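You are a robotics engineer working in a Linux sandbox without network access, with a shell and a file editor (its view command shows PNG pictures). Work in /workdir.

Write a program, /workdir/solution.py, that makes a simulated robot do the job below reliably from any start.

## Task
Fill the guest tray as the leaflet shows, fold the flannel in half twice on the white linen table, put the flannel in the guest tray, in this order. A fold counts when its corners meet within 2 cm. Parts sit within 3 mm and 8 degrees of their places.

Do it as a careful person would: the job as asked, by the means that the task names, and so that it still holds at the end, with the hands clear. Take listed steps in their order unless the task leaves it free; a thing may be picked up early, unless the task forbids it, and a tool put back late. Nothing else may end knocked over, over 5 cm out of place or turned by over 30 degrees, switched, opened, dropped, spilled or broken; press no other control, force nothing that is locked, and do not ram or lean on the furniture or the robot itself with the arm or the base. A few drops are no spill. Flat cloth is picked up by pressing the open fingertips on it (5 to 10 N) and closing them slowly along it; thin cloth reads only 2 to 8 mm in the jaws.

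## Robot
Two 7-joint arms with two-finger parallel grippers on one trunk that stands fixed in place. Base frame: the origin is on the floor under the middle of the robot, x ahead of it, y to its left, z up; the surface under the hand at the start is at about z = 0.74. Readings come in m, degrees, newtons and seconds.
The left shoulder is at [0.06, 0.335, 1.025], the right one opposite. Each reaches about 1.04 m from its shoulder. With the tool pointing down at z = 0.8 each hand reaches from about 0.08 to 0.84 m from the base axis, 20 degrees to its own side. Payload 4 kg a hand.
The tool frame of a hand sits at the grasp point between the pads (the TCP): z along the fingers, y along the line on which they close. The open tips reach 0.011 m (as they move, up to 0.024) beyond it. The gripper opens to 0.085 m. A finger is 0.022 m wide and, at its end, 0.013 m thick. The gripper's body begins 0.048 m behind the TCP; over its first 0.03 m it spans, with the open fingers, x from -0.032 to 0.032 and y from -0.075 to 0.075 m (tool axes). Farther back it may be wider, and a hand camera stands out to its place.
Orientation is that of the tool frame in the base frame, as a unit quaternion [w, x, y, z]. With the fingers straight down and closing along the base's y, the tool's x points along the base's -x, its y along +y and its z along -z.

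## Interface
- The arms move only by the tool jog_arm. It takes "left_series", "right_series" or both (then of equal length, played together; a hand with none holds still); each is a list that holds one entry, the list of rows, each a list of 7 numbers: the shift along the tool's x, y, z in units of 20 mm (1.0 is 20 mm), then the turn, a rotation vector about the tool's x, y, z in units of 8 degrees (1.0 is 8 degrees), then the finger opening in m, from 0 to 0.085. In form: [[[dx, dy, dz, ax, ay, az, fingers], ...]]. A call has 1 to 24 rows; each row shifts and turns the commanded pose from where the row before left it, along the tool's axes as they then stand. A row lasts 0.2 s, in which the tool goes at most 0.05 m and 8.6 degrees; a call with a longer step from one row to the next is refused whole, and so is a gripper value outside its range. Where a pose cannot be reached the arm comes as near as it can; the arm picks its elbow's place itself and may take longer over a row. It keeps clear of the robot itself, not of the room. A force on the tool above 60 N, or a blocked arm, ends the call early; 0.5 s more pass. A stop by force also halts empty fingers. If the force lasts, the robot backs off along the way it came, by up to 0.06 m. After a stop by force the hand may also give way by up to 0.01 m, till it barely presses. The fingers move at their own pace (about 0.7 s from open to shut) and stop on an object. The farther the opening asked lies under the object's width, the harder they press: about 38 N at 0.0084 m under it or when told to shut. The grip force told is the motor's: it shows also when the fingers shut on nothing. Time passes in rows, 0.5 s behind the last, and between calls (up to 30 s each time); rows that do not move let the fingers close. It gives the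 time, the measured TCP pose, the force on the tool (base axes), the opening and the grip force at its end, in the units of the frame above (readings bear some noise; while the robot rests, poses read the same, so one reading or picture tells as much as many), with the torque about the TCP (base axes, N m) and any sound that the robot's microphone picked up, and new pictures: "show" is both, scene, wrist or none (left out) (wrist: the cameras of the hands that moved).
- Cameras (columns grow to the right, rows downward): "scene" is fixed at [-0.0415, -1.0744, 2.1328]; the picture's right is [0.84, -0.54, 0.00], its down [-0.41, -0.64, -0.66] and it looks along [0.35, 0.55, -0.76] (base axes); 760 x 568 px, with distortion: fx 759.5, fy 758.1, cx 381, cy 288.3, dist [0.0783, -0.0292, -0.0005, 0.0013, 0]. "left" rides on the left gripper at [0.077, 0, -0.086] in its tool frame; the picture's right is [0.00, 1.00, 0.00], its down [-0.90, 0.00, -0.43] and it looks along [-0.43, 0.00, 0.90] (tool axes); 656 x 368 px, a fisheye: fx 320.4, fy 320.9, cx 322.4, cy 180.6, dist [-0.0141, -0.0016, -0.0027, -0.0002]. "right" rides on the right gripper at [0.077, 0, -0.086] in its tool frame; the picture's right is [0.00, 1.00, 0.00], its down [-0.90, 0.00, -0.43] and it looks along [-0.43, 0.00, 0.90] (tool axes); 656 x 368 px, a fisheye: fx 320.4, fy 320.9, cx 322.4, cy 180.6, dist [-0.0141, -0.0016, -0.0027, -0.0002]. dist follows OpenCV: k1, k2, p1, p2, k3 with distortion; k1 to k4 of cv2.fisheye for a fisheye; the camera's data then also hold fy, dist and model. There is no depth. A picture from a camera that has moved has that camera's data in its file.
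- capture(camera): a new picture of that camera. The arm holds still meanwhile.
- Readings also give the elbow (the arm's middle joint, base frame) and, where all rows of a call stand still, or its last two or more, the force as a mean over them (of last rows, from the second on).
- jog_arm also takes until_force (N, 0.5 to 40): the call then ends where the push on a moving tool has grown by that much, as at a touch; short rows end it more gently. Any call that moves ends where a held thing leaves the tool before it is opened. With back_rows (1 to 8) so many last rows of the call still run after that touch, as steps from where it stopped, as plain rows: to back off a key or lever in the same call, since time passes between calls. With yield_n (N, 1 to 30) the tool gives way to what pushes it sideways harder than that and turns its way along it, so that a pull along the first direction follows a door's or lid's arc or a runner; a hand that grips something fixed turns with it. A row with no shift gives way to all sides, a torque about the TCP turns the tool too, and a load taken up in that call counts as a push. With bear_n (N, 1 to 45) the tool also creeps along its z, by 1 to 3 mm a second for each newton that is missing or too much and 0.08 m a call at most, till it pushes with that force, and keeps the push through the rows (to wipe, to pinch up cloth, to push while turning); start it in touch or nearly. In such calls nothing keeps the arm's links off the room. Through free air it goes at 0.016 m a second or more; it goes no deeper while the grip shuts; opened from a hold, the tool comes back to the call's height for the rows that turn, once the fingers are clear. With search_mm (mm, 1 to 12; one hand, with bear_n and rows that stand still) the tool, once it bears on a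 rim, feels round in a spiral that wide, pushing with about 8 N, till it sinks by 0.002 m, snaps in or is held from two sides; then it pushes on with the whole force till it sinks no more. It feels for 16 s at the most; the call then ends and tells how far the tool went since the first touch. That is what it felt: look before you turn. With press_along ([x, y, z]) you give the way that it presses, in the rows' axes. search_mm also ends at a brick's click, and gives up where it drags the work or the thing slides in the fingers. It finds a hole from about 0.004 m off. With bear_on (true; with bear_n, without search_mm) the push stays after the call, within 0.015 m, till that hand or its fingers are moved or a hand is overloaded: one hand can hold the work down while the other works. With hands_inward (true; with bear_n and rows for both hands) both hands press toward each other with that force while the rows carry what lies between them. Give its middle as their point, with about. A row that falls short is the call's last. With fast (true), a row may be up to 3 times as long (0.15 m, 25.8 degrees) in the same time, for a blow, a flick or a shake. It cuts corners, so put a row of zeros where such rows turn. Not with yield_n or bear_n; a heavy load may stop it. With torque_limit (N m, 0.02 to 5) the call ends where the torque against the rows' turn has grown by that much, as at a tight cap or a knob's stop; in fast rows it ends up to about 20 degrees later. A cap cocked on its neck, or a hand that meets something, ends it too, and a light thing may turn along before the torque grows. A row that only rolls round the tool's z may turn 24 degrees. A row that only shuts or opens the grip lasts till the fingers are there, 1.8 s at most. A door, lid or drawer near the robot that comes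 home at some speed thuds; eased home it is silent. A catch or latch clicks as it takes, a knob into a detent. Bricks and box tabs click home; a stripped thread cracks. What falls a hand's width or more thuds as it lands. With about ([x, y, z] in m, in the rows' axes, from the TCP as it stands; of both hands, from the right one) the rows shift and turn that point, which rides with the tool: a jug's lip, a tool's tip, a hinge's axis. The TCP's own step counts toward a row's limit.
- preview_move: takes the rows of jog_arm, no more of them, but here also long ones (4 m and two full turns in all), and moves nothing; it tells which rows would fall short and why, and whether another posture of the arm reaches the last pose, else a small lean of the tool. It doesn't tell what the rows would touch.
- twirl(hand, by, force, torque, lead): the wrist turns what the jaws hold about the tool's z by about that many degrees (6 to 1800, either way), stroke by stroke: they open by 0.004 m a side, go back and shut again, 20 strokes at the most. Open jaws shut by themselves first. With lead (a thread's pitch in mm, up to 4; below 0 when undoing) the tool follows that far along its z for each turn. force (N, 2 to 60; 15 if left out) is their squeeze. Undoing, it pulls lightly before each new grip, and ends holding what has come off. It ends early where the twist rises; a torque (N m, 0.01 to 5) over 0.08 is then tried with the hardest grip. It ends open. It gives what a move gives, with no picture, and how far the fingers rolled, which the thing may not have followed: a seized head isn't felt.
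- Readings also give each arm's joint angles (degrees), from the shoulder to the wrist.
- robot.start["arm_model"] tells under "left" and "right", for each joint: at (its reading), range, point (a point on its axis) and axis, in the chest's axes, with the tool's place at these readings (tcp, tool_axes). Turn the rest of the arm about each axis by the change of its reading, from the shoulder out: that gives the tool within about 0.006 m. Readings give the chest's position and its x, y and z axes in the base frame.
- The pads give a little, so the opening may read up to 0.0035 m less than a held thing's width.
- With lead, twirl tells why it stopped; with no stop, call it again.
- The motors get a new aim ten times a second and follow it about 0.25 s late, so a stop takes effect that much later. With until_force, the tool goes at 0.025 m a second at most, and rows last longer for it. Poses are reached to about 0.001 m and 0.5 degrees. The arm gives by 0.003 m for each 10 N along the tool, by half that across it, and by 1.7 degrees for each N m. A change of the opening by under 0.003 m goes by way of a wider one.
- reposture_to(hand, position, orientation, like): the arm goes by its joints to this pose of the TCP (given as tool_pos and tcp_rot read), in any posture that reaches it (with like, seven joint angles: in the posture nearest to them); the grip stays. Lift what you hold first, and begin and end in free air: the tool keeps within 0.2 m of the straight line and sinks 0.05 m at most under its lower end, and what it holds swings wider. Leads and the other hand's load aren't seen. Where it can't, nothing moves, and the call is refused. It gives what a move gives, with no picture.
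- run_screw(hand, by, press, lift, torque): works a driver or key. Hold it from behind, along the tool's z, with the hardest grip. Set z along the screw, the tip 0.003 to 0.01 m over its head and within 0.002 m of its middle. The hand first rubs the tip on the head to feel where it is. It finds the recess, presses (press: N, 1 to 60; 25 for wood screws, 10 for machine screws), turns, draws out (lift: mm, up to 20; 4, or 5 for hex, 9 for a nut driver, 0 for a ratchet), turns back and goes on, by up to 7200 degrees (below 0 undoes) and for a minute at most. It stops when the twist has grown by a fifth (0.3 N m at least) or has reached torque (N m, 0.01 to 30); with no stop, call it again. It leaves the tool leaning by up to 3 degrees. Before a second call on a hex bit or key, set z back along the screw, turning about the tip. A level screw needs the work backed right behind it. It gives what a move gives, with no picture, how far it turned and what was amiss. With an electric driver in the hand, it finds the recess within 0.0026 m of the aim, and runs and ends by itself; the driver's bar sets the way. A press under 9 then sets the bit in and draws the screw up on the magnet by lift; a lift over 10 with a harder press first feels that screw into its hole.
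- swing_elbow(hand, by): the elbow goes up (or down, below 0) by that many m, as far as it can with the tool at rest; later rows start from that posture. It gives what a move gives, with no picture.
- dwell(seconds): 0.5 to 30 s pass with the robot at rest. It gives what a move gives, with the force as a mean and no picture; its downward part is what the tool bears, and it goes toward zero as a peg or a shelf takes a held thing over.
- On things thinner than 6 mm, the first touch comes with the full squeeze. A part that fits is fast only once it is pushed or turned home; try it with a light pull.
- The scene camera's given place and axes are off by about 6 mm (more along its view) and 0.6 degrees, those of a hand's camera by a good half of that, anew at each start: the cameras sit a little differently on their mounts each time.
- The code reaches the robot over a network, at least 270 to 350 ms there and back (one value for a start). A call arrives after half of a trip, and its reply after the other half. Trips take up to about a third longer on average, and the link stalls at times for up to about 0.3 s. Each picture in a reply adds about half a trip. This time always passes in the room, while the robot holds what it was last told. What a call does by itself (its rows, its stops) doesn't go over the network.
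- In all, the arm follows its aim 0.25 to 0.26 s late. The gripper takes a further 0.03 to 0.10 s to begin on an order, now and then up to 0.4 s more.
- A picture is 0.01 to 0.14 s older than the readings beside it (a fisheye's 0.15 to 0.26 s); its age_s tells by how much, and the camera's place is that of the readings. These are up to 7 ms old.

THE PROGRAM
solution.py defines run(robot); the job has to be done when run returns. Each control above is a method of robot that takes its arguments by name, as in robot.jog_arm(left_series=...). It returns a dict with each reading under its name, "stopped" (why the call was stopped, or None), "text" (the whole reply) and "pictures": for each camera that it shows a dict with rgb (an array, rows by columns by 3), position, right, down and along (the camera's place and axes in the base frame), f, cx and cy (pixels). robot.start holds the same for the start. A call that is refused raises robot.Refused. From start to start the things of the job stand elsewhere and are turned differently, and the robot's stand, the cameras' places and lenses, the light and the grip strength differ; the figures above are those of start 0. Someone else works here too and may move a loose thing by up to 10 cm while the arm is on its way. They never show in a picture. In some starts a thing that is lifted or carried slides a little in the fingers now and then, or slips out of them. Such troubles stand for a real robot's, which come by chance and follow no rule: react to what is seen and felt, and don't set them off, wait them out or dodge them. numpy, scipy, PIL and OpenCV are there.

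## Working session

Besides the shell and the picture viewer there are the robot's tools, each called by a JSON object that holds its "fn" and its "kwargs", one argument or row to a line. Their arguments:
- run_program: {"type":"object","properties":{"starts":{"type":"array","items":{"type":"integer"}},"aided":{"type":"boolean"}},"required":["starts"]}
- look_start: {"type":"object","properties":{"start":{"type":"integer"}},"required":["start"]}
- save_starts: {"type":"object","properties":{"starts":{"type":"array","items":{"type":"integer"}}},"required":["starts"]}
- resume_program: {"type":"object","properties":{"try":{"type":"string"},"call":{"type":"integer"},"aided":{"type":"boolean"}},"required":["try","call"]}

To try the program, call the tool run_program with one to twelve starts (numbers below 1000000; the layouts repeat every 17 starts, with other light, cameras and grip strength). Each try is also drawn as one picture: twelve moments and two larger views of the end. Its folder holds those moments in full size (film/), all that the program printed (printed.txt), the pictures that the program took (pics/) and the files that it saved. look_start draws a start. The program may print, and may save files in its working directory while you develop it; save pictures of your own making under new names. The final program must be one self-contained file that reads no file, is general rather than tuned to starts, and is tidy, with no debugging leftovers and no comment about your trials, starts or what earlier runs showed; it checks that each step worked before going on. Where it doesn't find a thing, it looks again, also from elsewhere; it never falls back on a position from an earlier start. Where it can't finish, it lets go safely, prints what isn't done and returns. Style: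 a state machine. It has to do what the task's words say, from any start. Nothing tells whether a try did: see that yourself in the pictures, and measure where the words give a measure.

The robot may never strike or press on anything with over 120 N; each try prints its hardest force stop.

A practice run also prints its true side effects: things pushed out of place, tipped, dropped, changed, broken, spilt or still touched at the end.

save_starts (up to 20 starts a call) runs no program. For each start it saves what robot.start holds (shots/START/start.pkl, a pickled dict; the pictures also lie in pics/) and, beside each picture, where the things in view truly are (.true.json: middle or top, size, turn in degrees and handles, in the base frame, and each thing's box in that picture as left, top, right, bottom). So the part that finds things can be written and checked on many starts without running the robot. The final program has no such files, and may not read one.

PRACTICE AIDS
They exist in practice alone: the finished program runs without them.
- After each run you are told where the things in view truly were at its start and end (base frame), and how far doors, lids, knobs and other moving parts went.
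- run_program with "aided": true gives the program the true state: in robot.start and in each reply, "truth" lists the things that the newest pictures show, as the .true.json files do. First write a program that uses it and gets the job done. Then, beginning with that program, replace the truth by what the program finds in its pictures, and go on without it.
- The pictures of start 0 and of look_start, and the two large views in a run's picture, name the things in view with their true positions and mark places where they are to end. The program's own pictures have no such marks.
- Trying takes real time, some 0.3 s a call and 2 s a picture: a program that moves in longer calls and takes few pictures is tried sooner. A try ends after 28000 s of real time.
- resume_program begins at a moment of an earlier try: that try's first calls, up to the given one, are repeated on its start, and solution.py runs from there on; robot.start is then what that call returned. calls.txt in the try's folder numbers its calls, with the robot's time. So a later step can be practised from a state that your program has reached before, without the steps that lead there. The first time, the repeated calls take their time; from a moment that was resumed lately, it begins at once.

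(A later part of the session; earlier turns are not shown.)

```bash
cd /workdir && ls dev tmp | head -120 && wc -l dev/p[1-9]_*.py && cat dev/p9_*.py
```

```text
dev:
brief.sh
build.sh
calls.py
cam0.py
cloth_show.py
corner_show.py
crease_show.py
crop.py
data.py
ed.py
end_show.py
exp_show.py
f2sum.py
face_show.py
fit0.py
fold1_show.py
fold2_show.py
lib0.py
lint.py
mock.py
multi_show.py
order.sh
ortho_show.py
p1_geometry.py
p2_plan.py
p3_view.py
p4_fit.py
p5_cloth.py
p6_scene.py
p7_motion.py
p8_job.py
p9_flannel.py
peek_show.py
plog.sh
psum.py
seq_show.py
show.py
snap_show.py
sol.py
spans.py
stage_show.py
t_cal.py
t_plan.py
t_top.py
x_cloth.py
x_drop.py
x_log.py
x_resume.py
x_survey.py
x_try.py
zoom_show.py

tmp:
a.png
b.png
c0.txt
c1.txt
calib.pkl
cases.pkl
e.py
e1.py
ed57.py
exp.py
log.txt
m_left_a.png
m_left_b.png
m_right_a.png
m_right_b.png
m_scene_a.png
m_scene_b.png
noway.pkl
o.txt
p017.pkl
p019.pkl
poses49.pkl
rec.pkl
t.py
t1.py
t10.py
t11.py
t12.py
t13.py
t14.py
t15.py
t2.py
t20.py
t21.py
t22.py
t23.py
t3.py
t30.py
t31.py
t32.py
t33.py
t4.py
t40.py
t41.py
t42.py
t43.py
t44.py
t45.py
t46.py
t47.py
t48.py
t49.py
t5.py
t50.py
t51.py
t52.py
t53.py
t54.py
t55.py
t56.py
t57.py
t58.py
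t59.py
t6.py
t7.py
t70.py
   235 dev/p1_geometry.py
   314 dev/p2_plan.py
   138 dev/p3_view.py
   207 dev/p4_fit.py
   108 dev/p5_cloth.py
   171 dev/p6_scene.py
   139 dev/p7_motion.py
   267 dev/p8_job.py
   390 dev/p9_flannel.py
  1969 total


# The first fold's arc (share of the way, height), and how much shorter its way is than the flannel is long.
ONTO_HEM = ((0.08, 0.036), (0.25, 0.07), (0.5, 0.085), (0.75, 0.072), (0.9, 0.044))
HEM_LOSS = 0.058
# Ways for one hand with the flannel: the fingertips' distance from where the way is counted, their height
# and the opening.  They count from the strip's end that stays, and from the middle of the tray's compartment.
ONTO_END = ((-0.205, 0.032, 0), (-0.188, 0.061, 0), (-0.16, 0.08, 0), (-0.133, 0.086, 0),
            (-0.104, 0.082, 0), (-0.074, 0.064, 0), (-0.058, 0.041, 0), (-0.052, 0.022, 0))
OFF_END = ((-0.048, 0.022, 0.02), (-0.04, 0.022, 0.04), (-0.032, 0.022, 0.06), (-0.022, 0.022, 0.085),
           (0.05, 0.026, 0.085), (0.05, 0.07, 0.085))
OVER_WALL = ((-0.19, 0.026, 0), (-0.17, 0.042, 0), (-0.14, 0.054, 0), (-0.08, 0.054, 0))
INTO_TRAY = ((-0.04, 0.046, 0), (0.0, 0.039, 0), (0.046, 0.034, 0),
             (0.046, 0.034, 0.035), (0.056, 0.034, 0.05), (0.072, 0.05, 0.06), (0.072, 0.11, 0.06))
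RUN_UP = 0.162                # the crease lies this far from the compartment's middle when it is taken up
HANGING = 0.36                # from this height of the fingertips the flannel hangs free
CAUGHT = 0.0012               # shut fingers that stand wider than this have flannel between them
# In the second fold the inner layer comes out longer than the outer one.  To share that out between both
# ends of the strip, the first fold lays its hem this far away from the tray.
SHEAR = 0.008


class Folding(Looking):
    """The steps that spread the flannel, fold it and put it into the tray."""

    quad, folds, spreads, refolds, holders, hanging, stowed = None, 0, 0, 0, (), False, False

    def look_across(self, target):
        """A view from each side of the target, as far as the hands get there."""
        goals = {}
        for hand, side in SIDE.items():
            options = {(turn, slant): gaze(target - 0.03 * heading((turn - 90) * side), (turn - 90) * side, 0.4, slant)
                       for turn in (0, 15, 30, 45) for slant in (20, 30, 40, 50)}
            best = options[min(options, key=lambda key: strain(hand, options[key]) + sum(key) / 40)]
            goals[hand] = best if np.isfinite(strain(hand, best)) else PARK[hand]
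        return self.look_from(goals)

    def see_flannel(self):
        """Looks at the flannel, again if it lay off the middle of the pictures, and all over if it is gone."""
        scene, height = self.scene, LAYER * (2 if self.folds else 1)
        for _ in range(4):
            if scene.flannel is not None:
                target = on_table(scene.flannel.mean(0))
                views = self.look_down(target, 0.28) if self.folds == 2 else self.look_across(target)
                if scene.find_flannel(views, height + TRAY_FLOOR * scene.over_tray(target)):
                    if np.linalg.norm(scene.flannel.mean(0) - target[:2]) < (0.025 if self.folds == 2 else 0.05):
                        return
                    continue
            if not any(scene.find_flannel(self.overlook(outlooks), height) for outlooks in OVERVIEW):
                break
        raise Setback("the flannel is not in sight")

    def side(self):
        """1 if the flannel lies to the left of the tray, -1 if to its right."""
        return np.sign(self.quad.centre[1] - self.scene.tray.p[1])

    def assess(self):
        """Picks the step that the flannel's shape and place call for."""
        self.see_flannel()
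        self.quad = Quad(self.scene.flannel)
        if self.quad.shows(0):
            self.folds = 0
            return State.FOLD_ONCE
        inside = self.folds == 2 and self.scene.in_compartment(self.scene.flannel)
        if not self.quad.shows(self.folds, 0.004 * inside + 0.002 * min(self.refolds, 3)):
            return State.UNFOLD if self.folds else State.SPREAD
        if self.folds == 1:
            return State.FOLD_AGAIN
        if inside:
            self.stowed = True
            return State.INSPECT
        return State.STOW if self.lined_up() else State.SLIDE

    # Taking and carrying a hem -----------------------------------------------

    def press_on(self, hand, first):
        """Lowers the fingertips onto the flannel, as in the pose `first`, and tells by how much they stand over that."""
        self.arms.touch(hand, first.raised(TABLE - 0.02 - first((0, 0, tip_reach(0.0)))[2]), 2.5)
        return self.arms.tool(hand).p[2] - first.p[2]

    def rub(self, hand, way, force, **options):
        """Goes along a way with the fingertips pressed on the flannel."""
        height, tool = self.press_on(hand, way[0][0]), self.arms.tool(hand)
        self.arms.move({hand: [(tool, way[0][1])] + [(pose.raised(height), opening) for pose, opening in way]},
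                       bear_n=force, press_along=(-tool.R[2]).tolist(), **options)

    def approach(self, ways):
        """Brings the hands over the starts of their ways."""
        for idle in SIDE.keys() - ways.keys():
            self.park(idle)
        opening = max(way[0][1] for way in ways.values())
        self.arms.travel({hand: way[0][0].raised(0.07) for hand, way in ways.items()}, opening=opening)
        self.arms.move({hand: [way[0][0].raised(0.04)] for hand, way in ways.items()})

    def pinch(self, ways, force):
        """Presses each hand's open fingertips on the flannel and closes them slowly along its way, the outer hand first."""
        self.approach(ways)
        self.holders = tuple(ways)
        for hand in sorted(ways, key=lambda hand: -SIDE[hand] * self.side()):
            self.rub(hand, ways[hand], force, still=3)
            if self.arms.gap(hand) < CAUGHT:
                raise Setback("the fingers did not catch the flannel")

    def plan_hem(self, corners, pinch):
        """The price, the hands' ways and the azimuth into the flannel for taking a hem by its corners."""
        across, clutter = unit(corners["left"] - corners["right"]), self.scene.clutter()
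        ahead = -leftward(across)
        spots = {hand: hem_spot(self.scene.flannel, corner, -SIDE[hand] * across, ahead, pinch.bite) for hand, corner in corners.items()}
        width, price, ways = np.linalg.norm(spots["left"] - spots["right"]), 0.0, {}
        for hand, spot in spots.items():
            stance = hem_stance(hand, spot + (pinch.bite - pinch.opening / 2) * ahead, 0.0, azimuth(ahead), width, clutter, [0])
            ways[hand] = pinching(pinch, spot, azimuth(ahead), -90 * SIDE[hand], stance.tilt)
            price += stance.price
        return price, ways, azimuth(ahead)

    def fingertips(self, hand):
        return self.arms.tool(hand)((0, 0, tip_reach(0.0)))

    def held_hem(self):
        """The middle and the width of what is held."""
        first, last = (self.fingertips(self.holders[index])[:2] for index in (0, -1))
        return (first + last) / 2, np.linalg.norm(first - last)

    def carry_hem(self, way, width, inward=0.0, **options):
        """Moves the held hem along waypoints: its middle, its height and perhaps the opening."""
        clutter, across = self.scene.clutter(), heading(inward + 90)[:2] * width / 2
        self.arms.move({hand: [(hem_stance(hand, middle + SIDE[hand] * across, height, inward, width or np.inf, clutter).tool,
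                                *(opening or [0.0])) for middle, height, *opening in way]
                        for hand in self.holders}, **options)

    def drop_hem(self, middle, width, inward=0.0):
        """Lets the hem spring out flat: the leading fingers open, then the trailing ones follow them, rising."""
        way = [(0.4 * opening, 0.016, opening) for opening in (0.01, 0.02, 0.04, 0.06)] + [(0.06, 0.03, 0.06), (0.06, 0.07, 0.06)]
        self.carry_hem([(middle + on * heading(inward)[:2], *rest) for on, *rest in way], width, inward, step=0.01)

    def free_hands(self):
        """Opens the hands and lifts them; if the flannel hangs from them, it is first brought back onto the table."""
        arms = self.arms
        self.holders = tuple(hand for hand in self.holders if arms.gap(hand) > CAUGHT and not arms.opening[hand])
        for hand in set(SIDE) - set(self.holders):
            self.withdraw(hand)
        if self.hanging and self.holders:
            try:
                self.draw_over_edge()
            except Setback:
                shift = on_table((self.scene.edge + 0.3, 0), 0.1) - self.fingertips(self.holders[0])
                arms.follow({hand: [arms.tool(hand).shifted(shift * [1, 0, 1])] for hand in self.holders})
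        for hand in self.holders:
            self.withdraw(hand)
        self.holders, self.hanging = (), False

    # Spreading ---------------------------------------------------------------

    def work_site(self):
        """The y at which to spread the flannel: beside the tray, where the hands get to most easily."""
        scene, clutter, width = self.scene, self.scene.clutter(), FLANNEL - 2 * HEM_INSET
        tray = scene.tray(TRAY_BODY)
        beside = tray[tray[:, 0] < scene.edge + 0.38, 1]

        def price(y):
            start = np.array([scene.edge + 0.25, y - np.sign(y) * FLANNEL / 2])
            return (sum(hem_stance(hand, (scene.edge + x, y + side * width / 2), 0.015, 0, width, clutter).price
                        for hand, side in SIDE.items() for x in (0.05, 0.2, 0.34))
                    + 2 * self.plan_fold(start, start + [0, np.sign(y) * FLANNEL])[0])

        return min((limit + side * (FLANNEL / 2 + gap) for limit, side in ((beside.max(), 1), (beside.min(), -1))
                    for gap in (0.05, 0.07, 0.09, 0.11)), key=price)

    def lift_hem(self, inward):
        middle, width = self.held_hem()
        self.folds, self.refolds = 0, self.refolds + bool(self.folds)
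        self.carry_hem([(middle, 0.03), (middle - [0.02, 0], 0.1)], width, inward, step=0.02)
        self.hanging = True

    def draw_over_edge(self):
        """Hangs the flannel in front of the table, stretches its hem if both hands hold it, and draws it over the edge."""
        arms, edge = self.arms, self.scene.edge
        middle, width = self.held_hem()
        high, low = np.array([edge + 0.03, middle[1]]), np.array([edge - 0.035, self.work_site()])
        self.scene.flannel = np.array([low + [0.2, 0]])
        rising = max(0.22, self.fingertips(self.holders[0])[2] - TABLE)
        self.carry_hem([((middle + high) / 2, rising), (high, HANGING), (low + [0.03, 0], HANGING), (low, 0.3)], width, step=0.03)
        if width:
            wide = FLANNEL - 2 * HEM_INSET + 0.006
            arms.follow({hand: [arms.tool(hand).shifted((0, side * (wide - width) / 2, 0))] for hand, side in SIDE.items()},
                        step=0.003, until_force=2)
            if min(map(arms.gap, SIDE)) < CAUGHT:
                raise Setback("the hem has left the fingers")
            width = self.held_hem()[1] - 0.006
        end = low + [0.335 if width else 0.39, 0]
        self.carry_hem([(low, 0.065), (low + [0.055, 0], 0.034), (low + [0.2, 0], 0.024), (end, 0.016)], width, step=0.025)
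        self.hanging = False
        self.drop_hem(end, width)

    def spread(self):
        """Lays the flannel out flat, by the side that looks most like a hem."""
        doubled = self.spreads and cv2.contourArea(self.scene.flannel.astype(np.float32)) < 0.75 * FLANNEL ** 2
        pinch = PLEAT if doubled else HEM
        plans = [(doubt, *self.plan_hem(corners, pinch)) for doubt, corners in likely_hems(self.scene.flannel)]
        _, price, ways, inward = min(plans, key=lambda plan: plan[0] + plan[1] / 10)
        if not np.isfinite(price):
            return State.UNFOLD
        self.pinch(ways, pinch.force)
        self.lift_hem(inward)
        self.draw_over_edge()
        self.spreads += 1
        return State.ASSESS

    def unfold(self):
        """Takes the top layer near its far corner with one hand, so that the flannel falls open, and lays it out."""
        far = sorted(self.quad.corners[2:], key=lambda corner: -abs(corner[1] - self.scene.tray.p[1]))
        pinch = PLEATS[self.setbacks[State.UNFOLD] % len(PLEATS)]
        spot = within(self.scene.flannel, far[0] + 0.04 * unit(far[1] - far[0]), 0.015 + pinch.opening / 2 + FINGER)
        stances = {hand: hem_stance(hand, spot, 0.0, 0, np.inf, self.scene.clutter(), [0]) for hand in SIDE}
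        hand = min(SIDE, key=lambda hand: stances[hand].price + stances[hand].tilt / 10)
        edge = spot - [pinch.bite - pinch.opening / 2, 0]
        self.pinch({hand: pinching(pinch, edge, 0, -90 * SIDE[hand], stances[hand].tilt)}, pinch.force)
        self.lift_hem(0)
        self.draw_over_edge()
        self.spreads = 1
        return State.ASSESS

    # Folding -----------------------------------------------------------------

    def fold_once(self):
        """Lays the near hem onto the far one."""
        near_left, near_right, far_right, far_left = self.quad.corners
        price, ways, _ = self.plan_hem({"left": near_left, "right": near_right}, HEM)
        if not np.isfinite(price) or abs(self.quad.centre[1] - self.work_site()) > 0.06 or abs(self.quad.yaw) > 15:
            return State.SPREAD
        self.pinch(ways, HEM.force)
        (near, width), ahead = self.held_hem(), leftward(far_right - far_left)
        way = (far_left + far_right - near_left - near_right) / 2 - HEM_LOSS * ahead + self.side() * SHEAR * leftward(ahead)
        inward = azimuth(ahead)
        self.carry_hem([(near + share * way, height) for share, height in ONTO_HEM], width, inward, step=0.02)
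        self.carry_hem([(near + way, 0.016)], width, inward, step=0.01)
        self.folds = 1
        self.drop_hem(near + way, width, inward)
        return State.ASSESS

    def strip_ends(self):
        """The middles of the outline's side next to the tray and of the opposite one."""
        corners = self.quad.corners
        return sorted((corners[[0, 3]].mean(0), corners[[1, 2]].mean(0)), key=lambda end: self.side() * end[1])

    def plan_fold(self, start, end):
        """The price, hand and ways for laying the strip's end at `start` onto that at `end`."""
        clutter, towards, options = self.scene.clutter(), azimuth(end - start), []
        for hand, tilt in product(SIDE, (0, 15)):
            ways = [pinching(END, start, towards, away(towards), tilt)]
            ways += [drawing(way, end, towards, away(towards), tilt) for way in (ONTO_END, OFF_END)]
            options.append((tilt / 15 + way_price(hand, ways[0], clutter) + way_price(hand, ways[2], clutter), hand, ways))
        return min(options, key=first_of)

    def fold_again(self):
        """Lays the strip's end that is next to the tray onto its other end."""
        start, end = self.strip_ends()
        _, hand, (pinch, over, off) = self.plan_fold(start, end)
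        self.pinch({hand: pinch}, END.force)
        self.arms.move({hand: over}, step=0.02)
        self.scene.flannel, self.folds = np.array([end + (start - end) / 4]), 2
        self.arms.move({hand: off}, step=0.01)
        return State.ASSESS

    # Putting it into the tray ------------------------------------------------

    def across_tray(self):
        """The azimuth that leads from the flannel's side square into the tray."""
        return self.scene.tray.yaw - 90 * np.sign(self.scene.tray.inverse()(on_table(self.quad.centre))[1])

    def lined_up(self):
        """Whether the folded flannel lies so that a straight tow takes it into the compartment."""
        crease, ends = self.strip_ends()
        way = self.scene.tray(COMPARTMENT)[:2] - crease
        return (abs(np.linalg.norm(way) - RUN_UP) < 0.012 and abs(wrap(azimuth(way) - azimuth(crease - ends))) < 7
                and abs(wrap(azimuth(way) - self.across_tray())) < 20)

    def plan_stow(self, crease, towards):
        """The price, hand and ways for taking the flannel by its crease, which faces `towards`, and towing it in."""
        middle, clutter, options = self.scene.tray(COMPARTMENT)[:2], self.scene.clutter(), []
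        entry = azimuth(middle - crease)
        for hand, tilt in product(SIDE, (0, 10)):
            pinch = pinching(BACK, crease, towards + 180, away(towards + 180), tilt)
            over = [(pose.raised(FLANNEL / 4 * heading(tilt)[1]), 0.0) for pose, _ in drawing(OVER_WALL, middle, entry, away(entry), tilt, 0)]
            price = (tilt / 10 + SIDE[hand] * heading(entry)[1] / 4 + way_price(hand, pinch, clutter)
                     + max(strain(hand, pose) for pose, _ in over))
            for lean in (0, -10, -20, -30):
                into = drawing(INTO_TRAY, middle, entry, away(entry), tilt, lean)
                options.append((price - lean / 20 + way_price(hand, into, clutter), hand, (pinch, over, into)))
        return min(options, key=first_of)

    def berth(self):
        """Where the folded flannel's middle is to be slid, and the azimuth that its crease is to face."""
        scene, (crease, ends) = self.scene, self.strip_ends()
        middle, length = scene.tray(COMPARTMENT)[:2], np.linalg.norm(crease - ends)
        if scene.in_compartment([self.quad.centre]):
            return middle, azimuth(crease - ends) + wrap(scene.tray.yaw - azimuth(crease - ends), 90)

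        def place(turn):
            return middle - (RUN_UP + length / 2) * heading(self.across_tray() + turn)[:2], self.across_tray() + turn

        def price(turn):
            centre, towards = place(turn)
            return (abs(turn) / 5 + max(0.0, scene.edge + 0.115 - centre[0]) / 0.005
                    + self.plan_stow(centre + length / 2 * heading(towards)[:2], towards)[0])

        return place(min(range(-15, 16, 5), key=price))

    def slide(self):
        """Presses on the folded flannel and slides it in front of the compartment or, once in there, to its middle."""
        self.see_tray()
        (crease, ends), clutter, goal = self.strip_ends(), self.scene.clutter(), self.berth()
        ways = {(hand, tilt): [(leaning(xy, 0.0, towards, 0, away(goal[1]), tilt), 0.06)
                               for xy, towards in ((self.quad.centre, azimuth(crease - ends)), goal)]
                for hand, tilt in product(SIDE, (0, 10, 20))}
        hand, tilt = min(ways, key=lambda key: key[1] / 10 + way_price(key[0], ways[key], clutter))
        self.approach({hand: ways[hand, tilt]})
        self.rub(hand, ways[hand, tilt], 4, step=0.01, still=2)
        self.scene.flannel = np.array([goal[0]])
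        self.arms.move({hand: [self.arms.tool(hand).raised(0.06)]})
        return State.ASSESS

    def stow(self):
        """Takes the folded flannel by its crease and tows it over the tray's wall into the compartment."""
        arms, (crease, ends) = self.arms, self.strip_ends()
        _, hand, (pinch, over, into) = self.plan_stow(crease, azimuth(crease - ends))
        self.pinch({hand: pinch}, BACK.force)
        if not arms.follow({hand: over}, step=0.012, until_force=2):
            arms.move({hand: [arms.tool(hand).raised(0.025), over[-1][0].raised(0.025)]}, step=0.012)
        self.scene.flannel = np.array([self.scene.tray(COMPARTMENT)[:2]])
        arms.move({hand: into}, step=0.012)
        return State.ASSESS


# The states from which a stage of the job is taken up anew after a setback, and how often states may come round.
RESUMES = {State.SURVEY: State.SURVEY, State.SEARCH: State.SEARCH, State.INSPECT: State.SEARCH, State.ASSESS: State.ASSESS}
LIMITS = {State.SURVEY: 3, State.SEARCH: 14, State.CHOOSE: 40, State.ASSESS: 32, State.LET_GO: 24}


class Job(Filling, Folding):
    """The state machine: each state is a method that gives the next state or raises a Setback."""

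    resume = State.SURVEY

    def __init__(self, robot):
        super().__init__(robot)
        self.visits, self.setbacks = Counter(), Counter()

    def run(self, state=State.SURVEY):
        while state is not State.DONE:
            self.visits[state] += 1
            self.resume = RESUMES.get(state, self.resume)
            if self.visits[state] > LIMITS.get(state, np.inf):
                state = State.FINISH
            try:
                state = getattr(self, state.name.lower())()
            except Setback as setback:
                print(f"{state.name}: {setback}")
                self.setbacks[state] += 1
                state = {State.PLACE: State.PUT_BACK, State.FINISH: State.DONE}.get(state, State.LET_GO)

    def inspect(self):
        """Looks whether the parts that were put into the tray are still in their places."""
        scene = self.scene
        views = self.look_round(scene.tray((0.09, 0.0, 0.03)))
        scene.check_tray(views)
        for part in scene.parts.values():
            if scene.seated(part) and not scene.covered(part) and not scene.check_part(views, part):
                part.pose = None
        if scene.waiting():
            return State.CHOOSE if all(part.pose for part in scene.waiting()) else State.SEARCH
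        scene.filled = True
        return State.FINISH if self.stowed else State.ASSESS

    def let_go(self):
        self.free_hands()
        return self.resume

    def finish(self):
        """Tells what is not done and takes the hands clear."""
        undone = [f"the {part.name} is not in its place" for part in self.scene.waiting()]
        undone += ["the flannel is not folded twice"] * (self.folds < 2) + ["the flannel is not in the tray"] * (not self.stowed)
        print("Not done: " + "; ".join(undone) if undone else "The job is done.")
        for hand in SIDE:
            self.park(hand)
        return State.DONE


def run(robot):
    Job(robot).run()
```

```bash
cd /workdir && cat dev/p5_*.py
```

```text
# ---------------------------------------------------------------------------
# Seeing the flannel
# ---------------------------------------------------------------------------

FLANNEL, LAYER = 0.267, 0.0033
# The outline after each number of folds: its near, right, far and left side, their play, and how ragged it may be.
OUTLINES = [((0.263, 0.263, 0.263, 0.263), 0.011, 0.012),
            ((0.265, 0.131, 0.265, 0.131), (0.013, 0.01, 0.013, 0.01), 0.014),
            ((0.137, 0.136, 0.142, 0.136), 0.012, 0.011)]
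HEM_INSET = 0.018             # the fingers take a hem this far from its corners


def flannel_outline(views, region, others, height):
    """The flannel's outline on the plane at `height`, anticlockwise; None if it isn't seen.

    `others` are clouds that are not part of it and may hide it.
    """
    sheet = Sheet(*region, 0.0015)
    least, hits = np.full(sheet.xy.shape[:2], np.inf), False
    for view in views:
        pixels = view.project(sheet.points(height))
        seen = view.sees(pixels, view.clear & (view.coloured("yellow") | ~view.silhouette(others, 2)))
        tones = view.sample(view.tones, pixels)
        least = np.where(seen, np.minimum(least, tones[..., 2] / (tones[..., 0] + 0.1)), least)
        hits = hits | seen & view.sees(pixels, view.coloured("yellow"))
    least[np.isinf(least)] = 0
    if np.sum(hits) * sheet.cell ** 2 < 0.004:
        return None
    mask = (least > 0.55 * np.median(least[hits])).astype(np.uint8)
    _, labels = cv2.connectedComponents(cv2.morphologyEx(mask, cv2.MORPH_OPEN, np.ones((3, 3), np.uint8)))
    patch = labels == np.argmax(np.bincount(labels[hits], labels[hits] > 0))
    cells = max(cv2.findContours(patch.astype(np.uint8), cv2.RETR_EXTERNAL, cv2.CHAIN_APPROX_NONE)[0], key=len)[:, 0]
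    line = sheet.xy[cells[:, 1], cells[:, 0]]
    return line if cv2.contourArea(line.astype(np.float32), oriented=True) > 0 else line[::-1]


def leftward(vector):
    """The unit vector a quarter turn to the left of a vector in the plane."""
    return unit(vector[..., ::-1] * [-1, 1])


def likely_hems(outline):
    """The stretches that look most like a hem facing the robot: how doubtful each is, and its corners."""
    back, ahead = (unit(np.roll(outline, shift, axis=0) - outline) for shift in (18, -18))
    angles = np.degrees(np.arccos(np.sum(back * ahead, axis=1)))
    hull = cv2.convexHull(outline.astype(np.float32), returnPoints=False)[:, 0]
    corners = [i for i in hull if angles[i] <= min(angles[j] for j in hull
                                                   if np.linalg.norm(outline[i] - outline[j]) < 0.03)]

    def doubt(right, left):
        chord = outline[right] - outline[left]
        stretch = np.roll(outline, -left, axis=0)[:(right - left) % len(outline) + 1]
        bulge = np.abs((stretch - outline[left]) @ leftward(chord)).max()
        return ((max(angles[right], 90) + max(angles[left], 90)) / 40 + bulge / 0.02
                + abs(np.linalg.norm(chord) - FLANNEL) / 0.04 + (azimuth(leftward(chord)) / 50) ** 2)

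    hems = [(doubt(right, left), {"right": outline[right], "left": outline[left]}) for right, left in permutations(corners, 2)]
    return sorted(hems, key=first_of)[:3]


def hem_spot(outline, corner, along, inward, bite):
    """The point of a hem next to its corner at which a fingertip just inside of it is well on the flannel."""
    local = (outline - corner) @ np.array([along, inward]).T
    for inset in np.arange(HEM_INSET, 0.05, 0.002):
        offsets = local[np.abs(local[:, 0] - inset) < 0.004, 1]
        spot = corner + inset * along + np.median(offsets[offsets < offsets.min() + 0.008]) * inward
        pad = spot - PAD_HALF * along + (bite + 0.006) * inward
        if cv2.pointPolygonTest(outline.astype(np.float32), tuple(pad), True) > 0.004:
            break
    return spot


def within(outline, point, margin):
    """The place nearest to `point` that lies `margin` inside the outline, or as deep in it as any."""
    places = Sheet(outline.min(0), outline.max(0), 0.005).xy.reshape(-1, 2)
    depths = np.array([cv2.pointPolygonTest(outline.astype(np.float32), tuple(place), True) for place in places])
    places = places[depths >= min(margin, depths.max())]
    return places[np.argmin(np.linalg.norm(places - point, axis=1))]


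class Quad:
    """The four straight sides that fit an outline: near, right, far and left, as the robot sees them."""

    def __init__(self, outline):
        corners = cv2.boxPoints(cv2.minAreaRect(outline.astype(np.float32))).astype(float)
        corners = corners[np.argsort([azimuth(corner - corners.mean(0)) for corner in corners])]
        corners = np.roll(corners, -np.argmin((corners + np.roll(corners, -1, axis=0))[:, 0]), axis=0)
        for _ in range(3):
            normals = leftward(np.roll(corners, -1, axis=0) - corners)
            side_of = np.argmin(np.abs(np.einsum("nsk,sk->ns", outline[:, None] - corners, normals)), axis=1)
            lines = [cv2.fitLine(np.vstack([outline[side_of == s], corners[s], corners[(s + 1) % 4]]).astype(np.float32)
                                 * 1000, cv2.DIST_HUBER, 0, 0.01, 0.01)[:, 0] for s in range(4)]
            lines = [np.cross([x / 1000, y / 1000, 1], [dx, dy, 0]) for dx, dy, x, y in lines]
            meetings = np.cross(np.roll(lines, 1, axis=0), lines)
            corners = meetings[:, :2] / meetings[:, 2:]
        self.corners = corners          # near left, near right, far right, far left
        self.centre = corners.mean(0)
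        self.sides = np.linalg.norm(np.roll(corners, -1, axis=0) - corners, axis=1)
        self.yaw = azimuth(corners[2] + corners[3] - corners[0] - corners[1])
        self.raggedness = max(abs(cv2.pointPolygonTest(corners.astype(np.float32), tuple(point), True))
                              for point in outline)

    def shows(self, folds, leeway=0.0):
        """Whether this is the outline of the flannel lying flat with so many neat folds."""
        sides, play, raggedness = OUTLINES[folds]
        return bool(np.all(np.abs(self.sides - sides) - leeway < play) and self.raggedness - leeway < raggedness)
```

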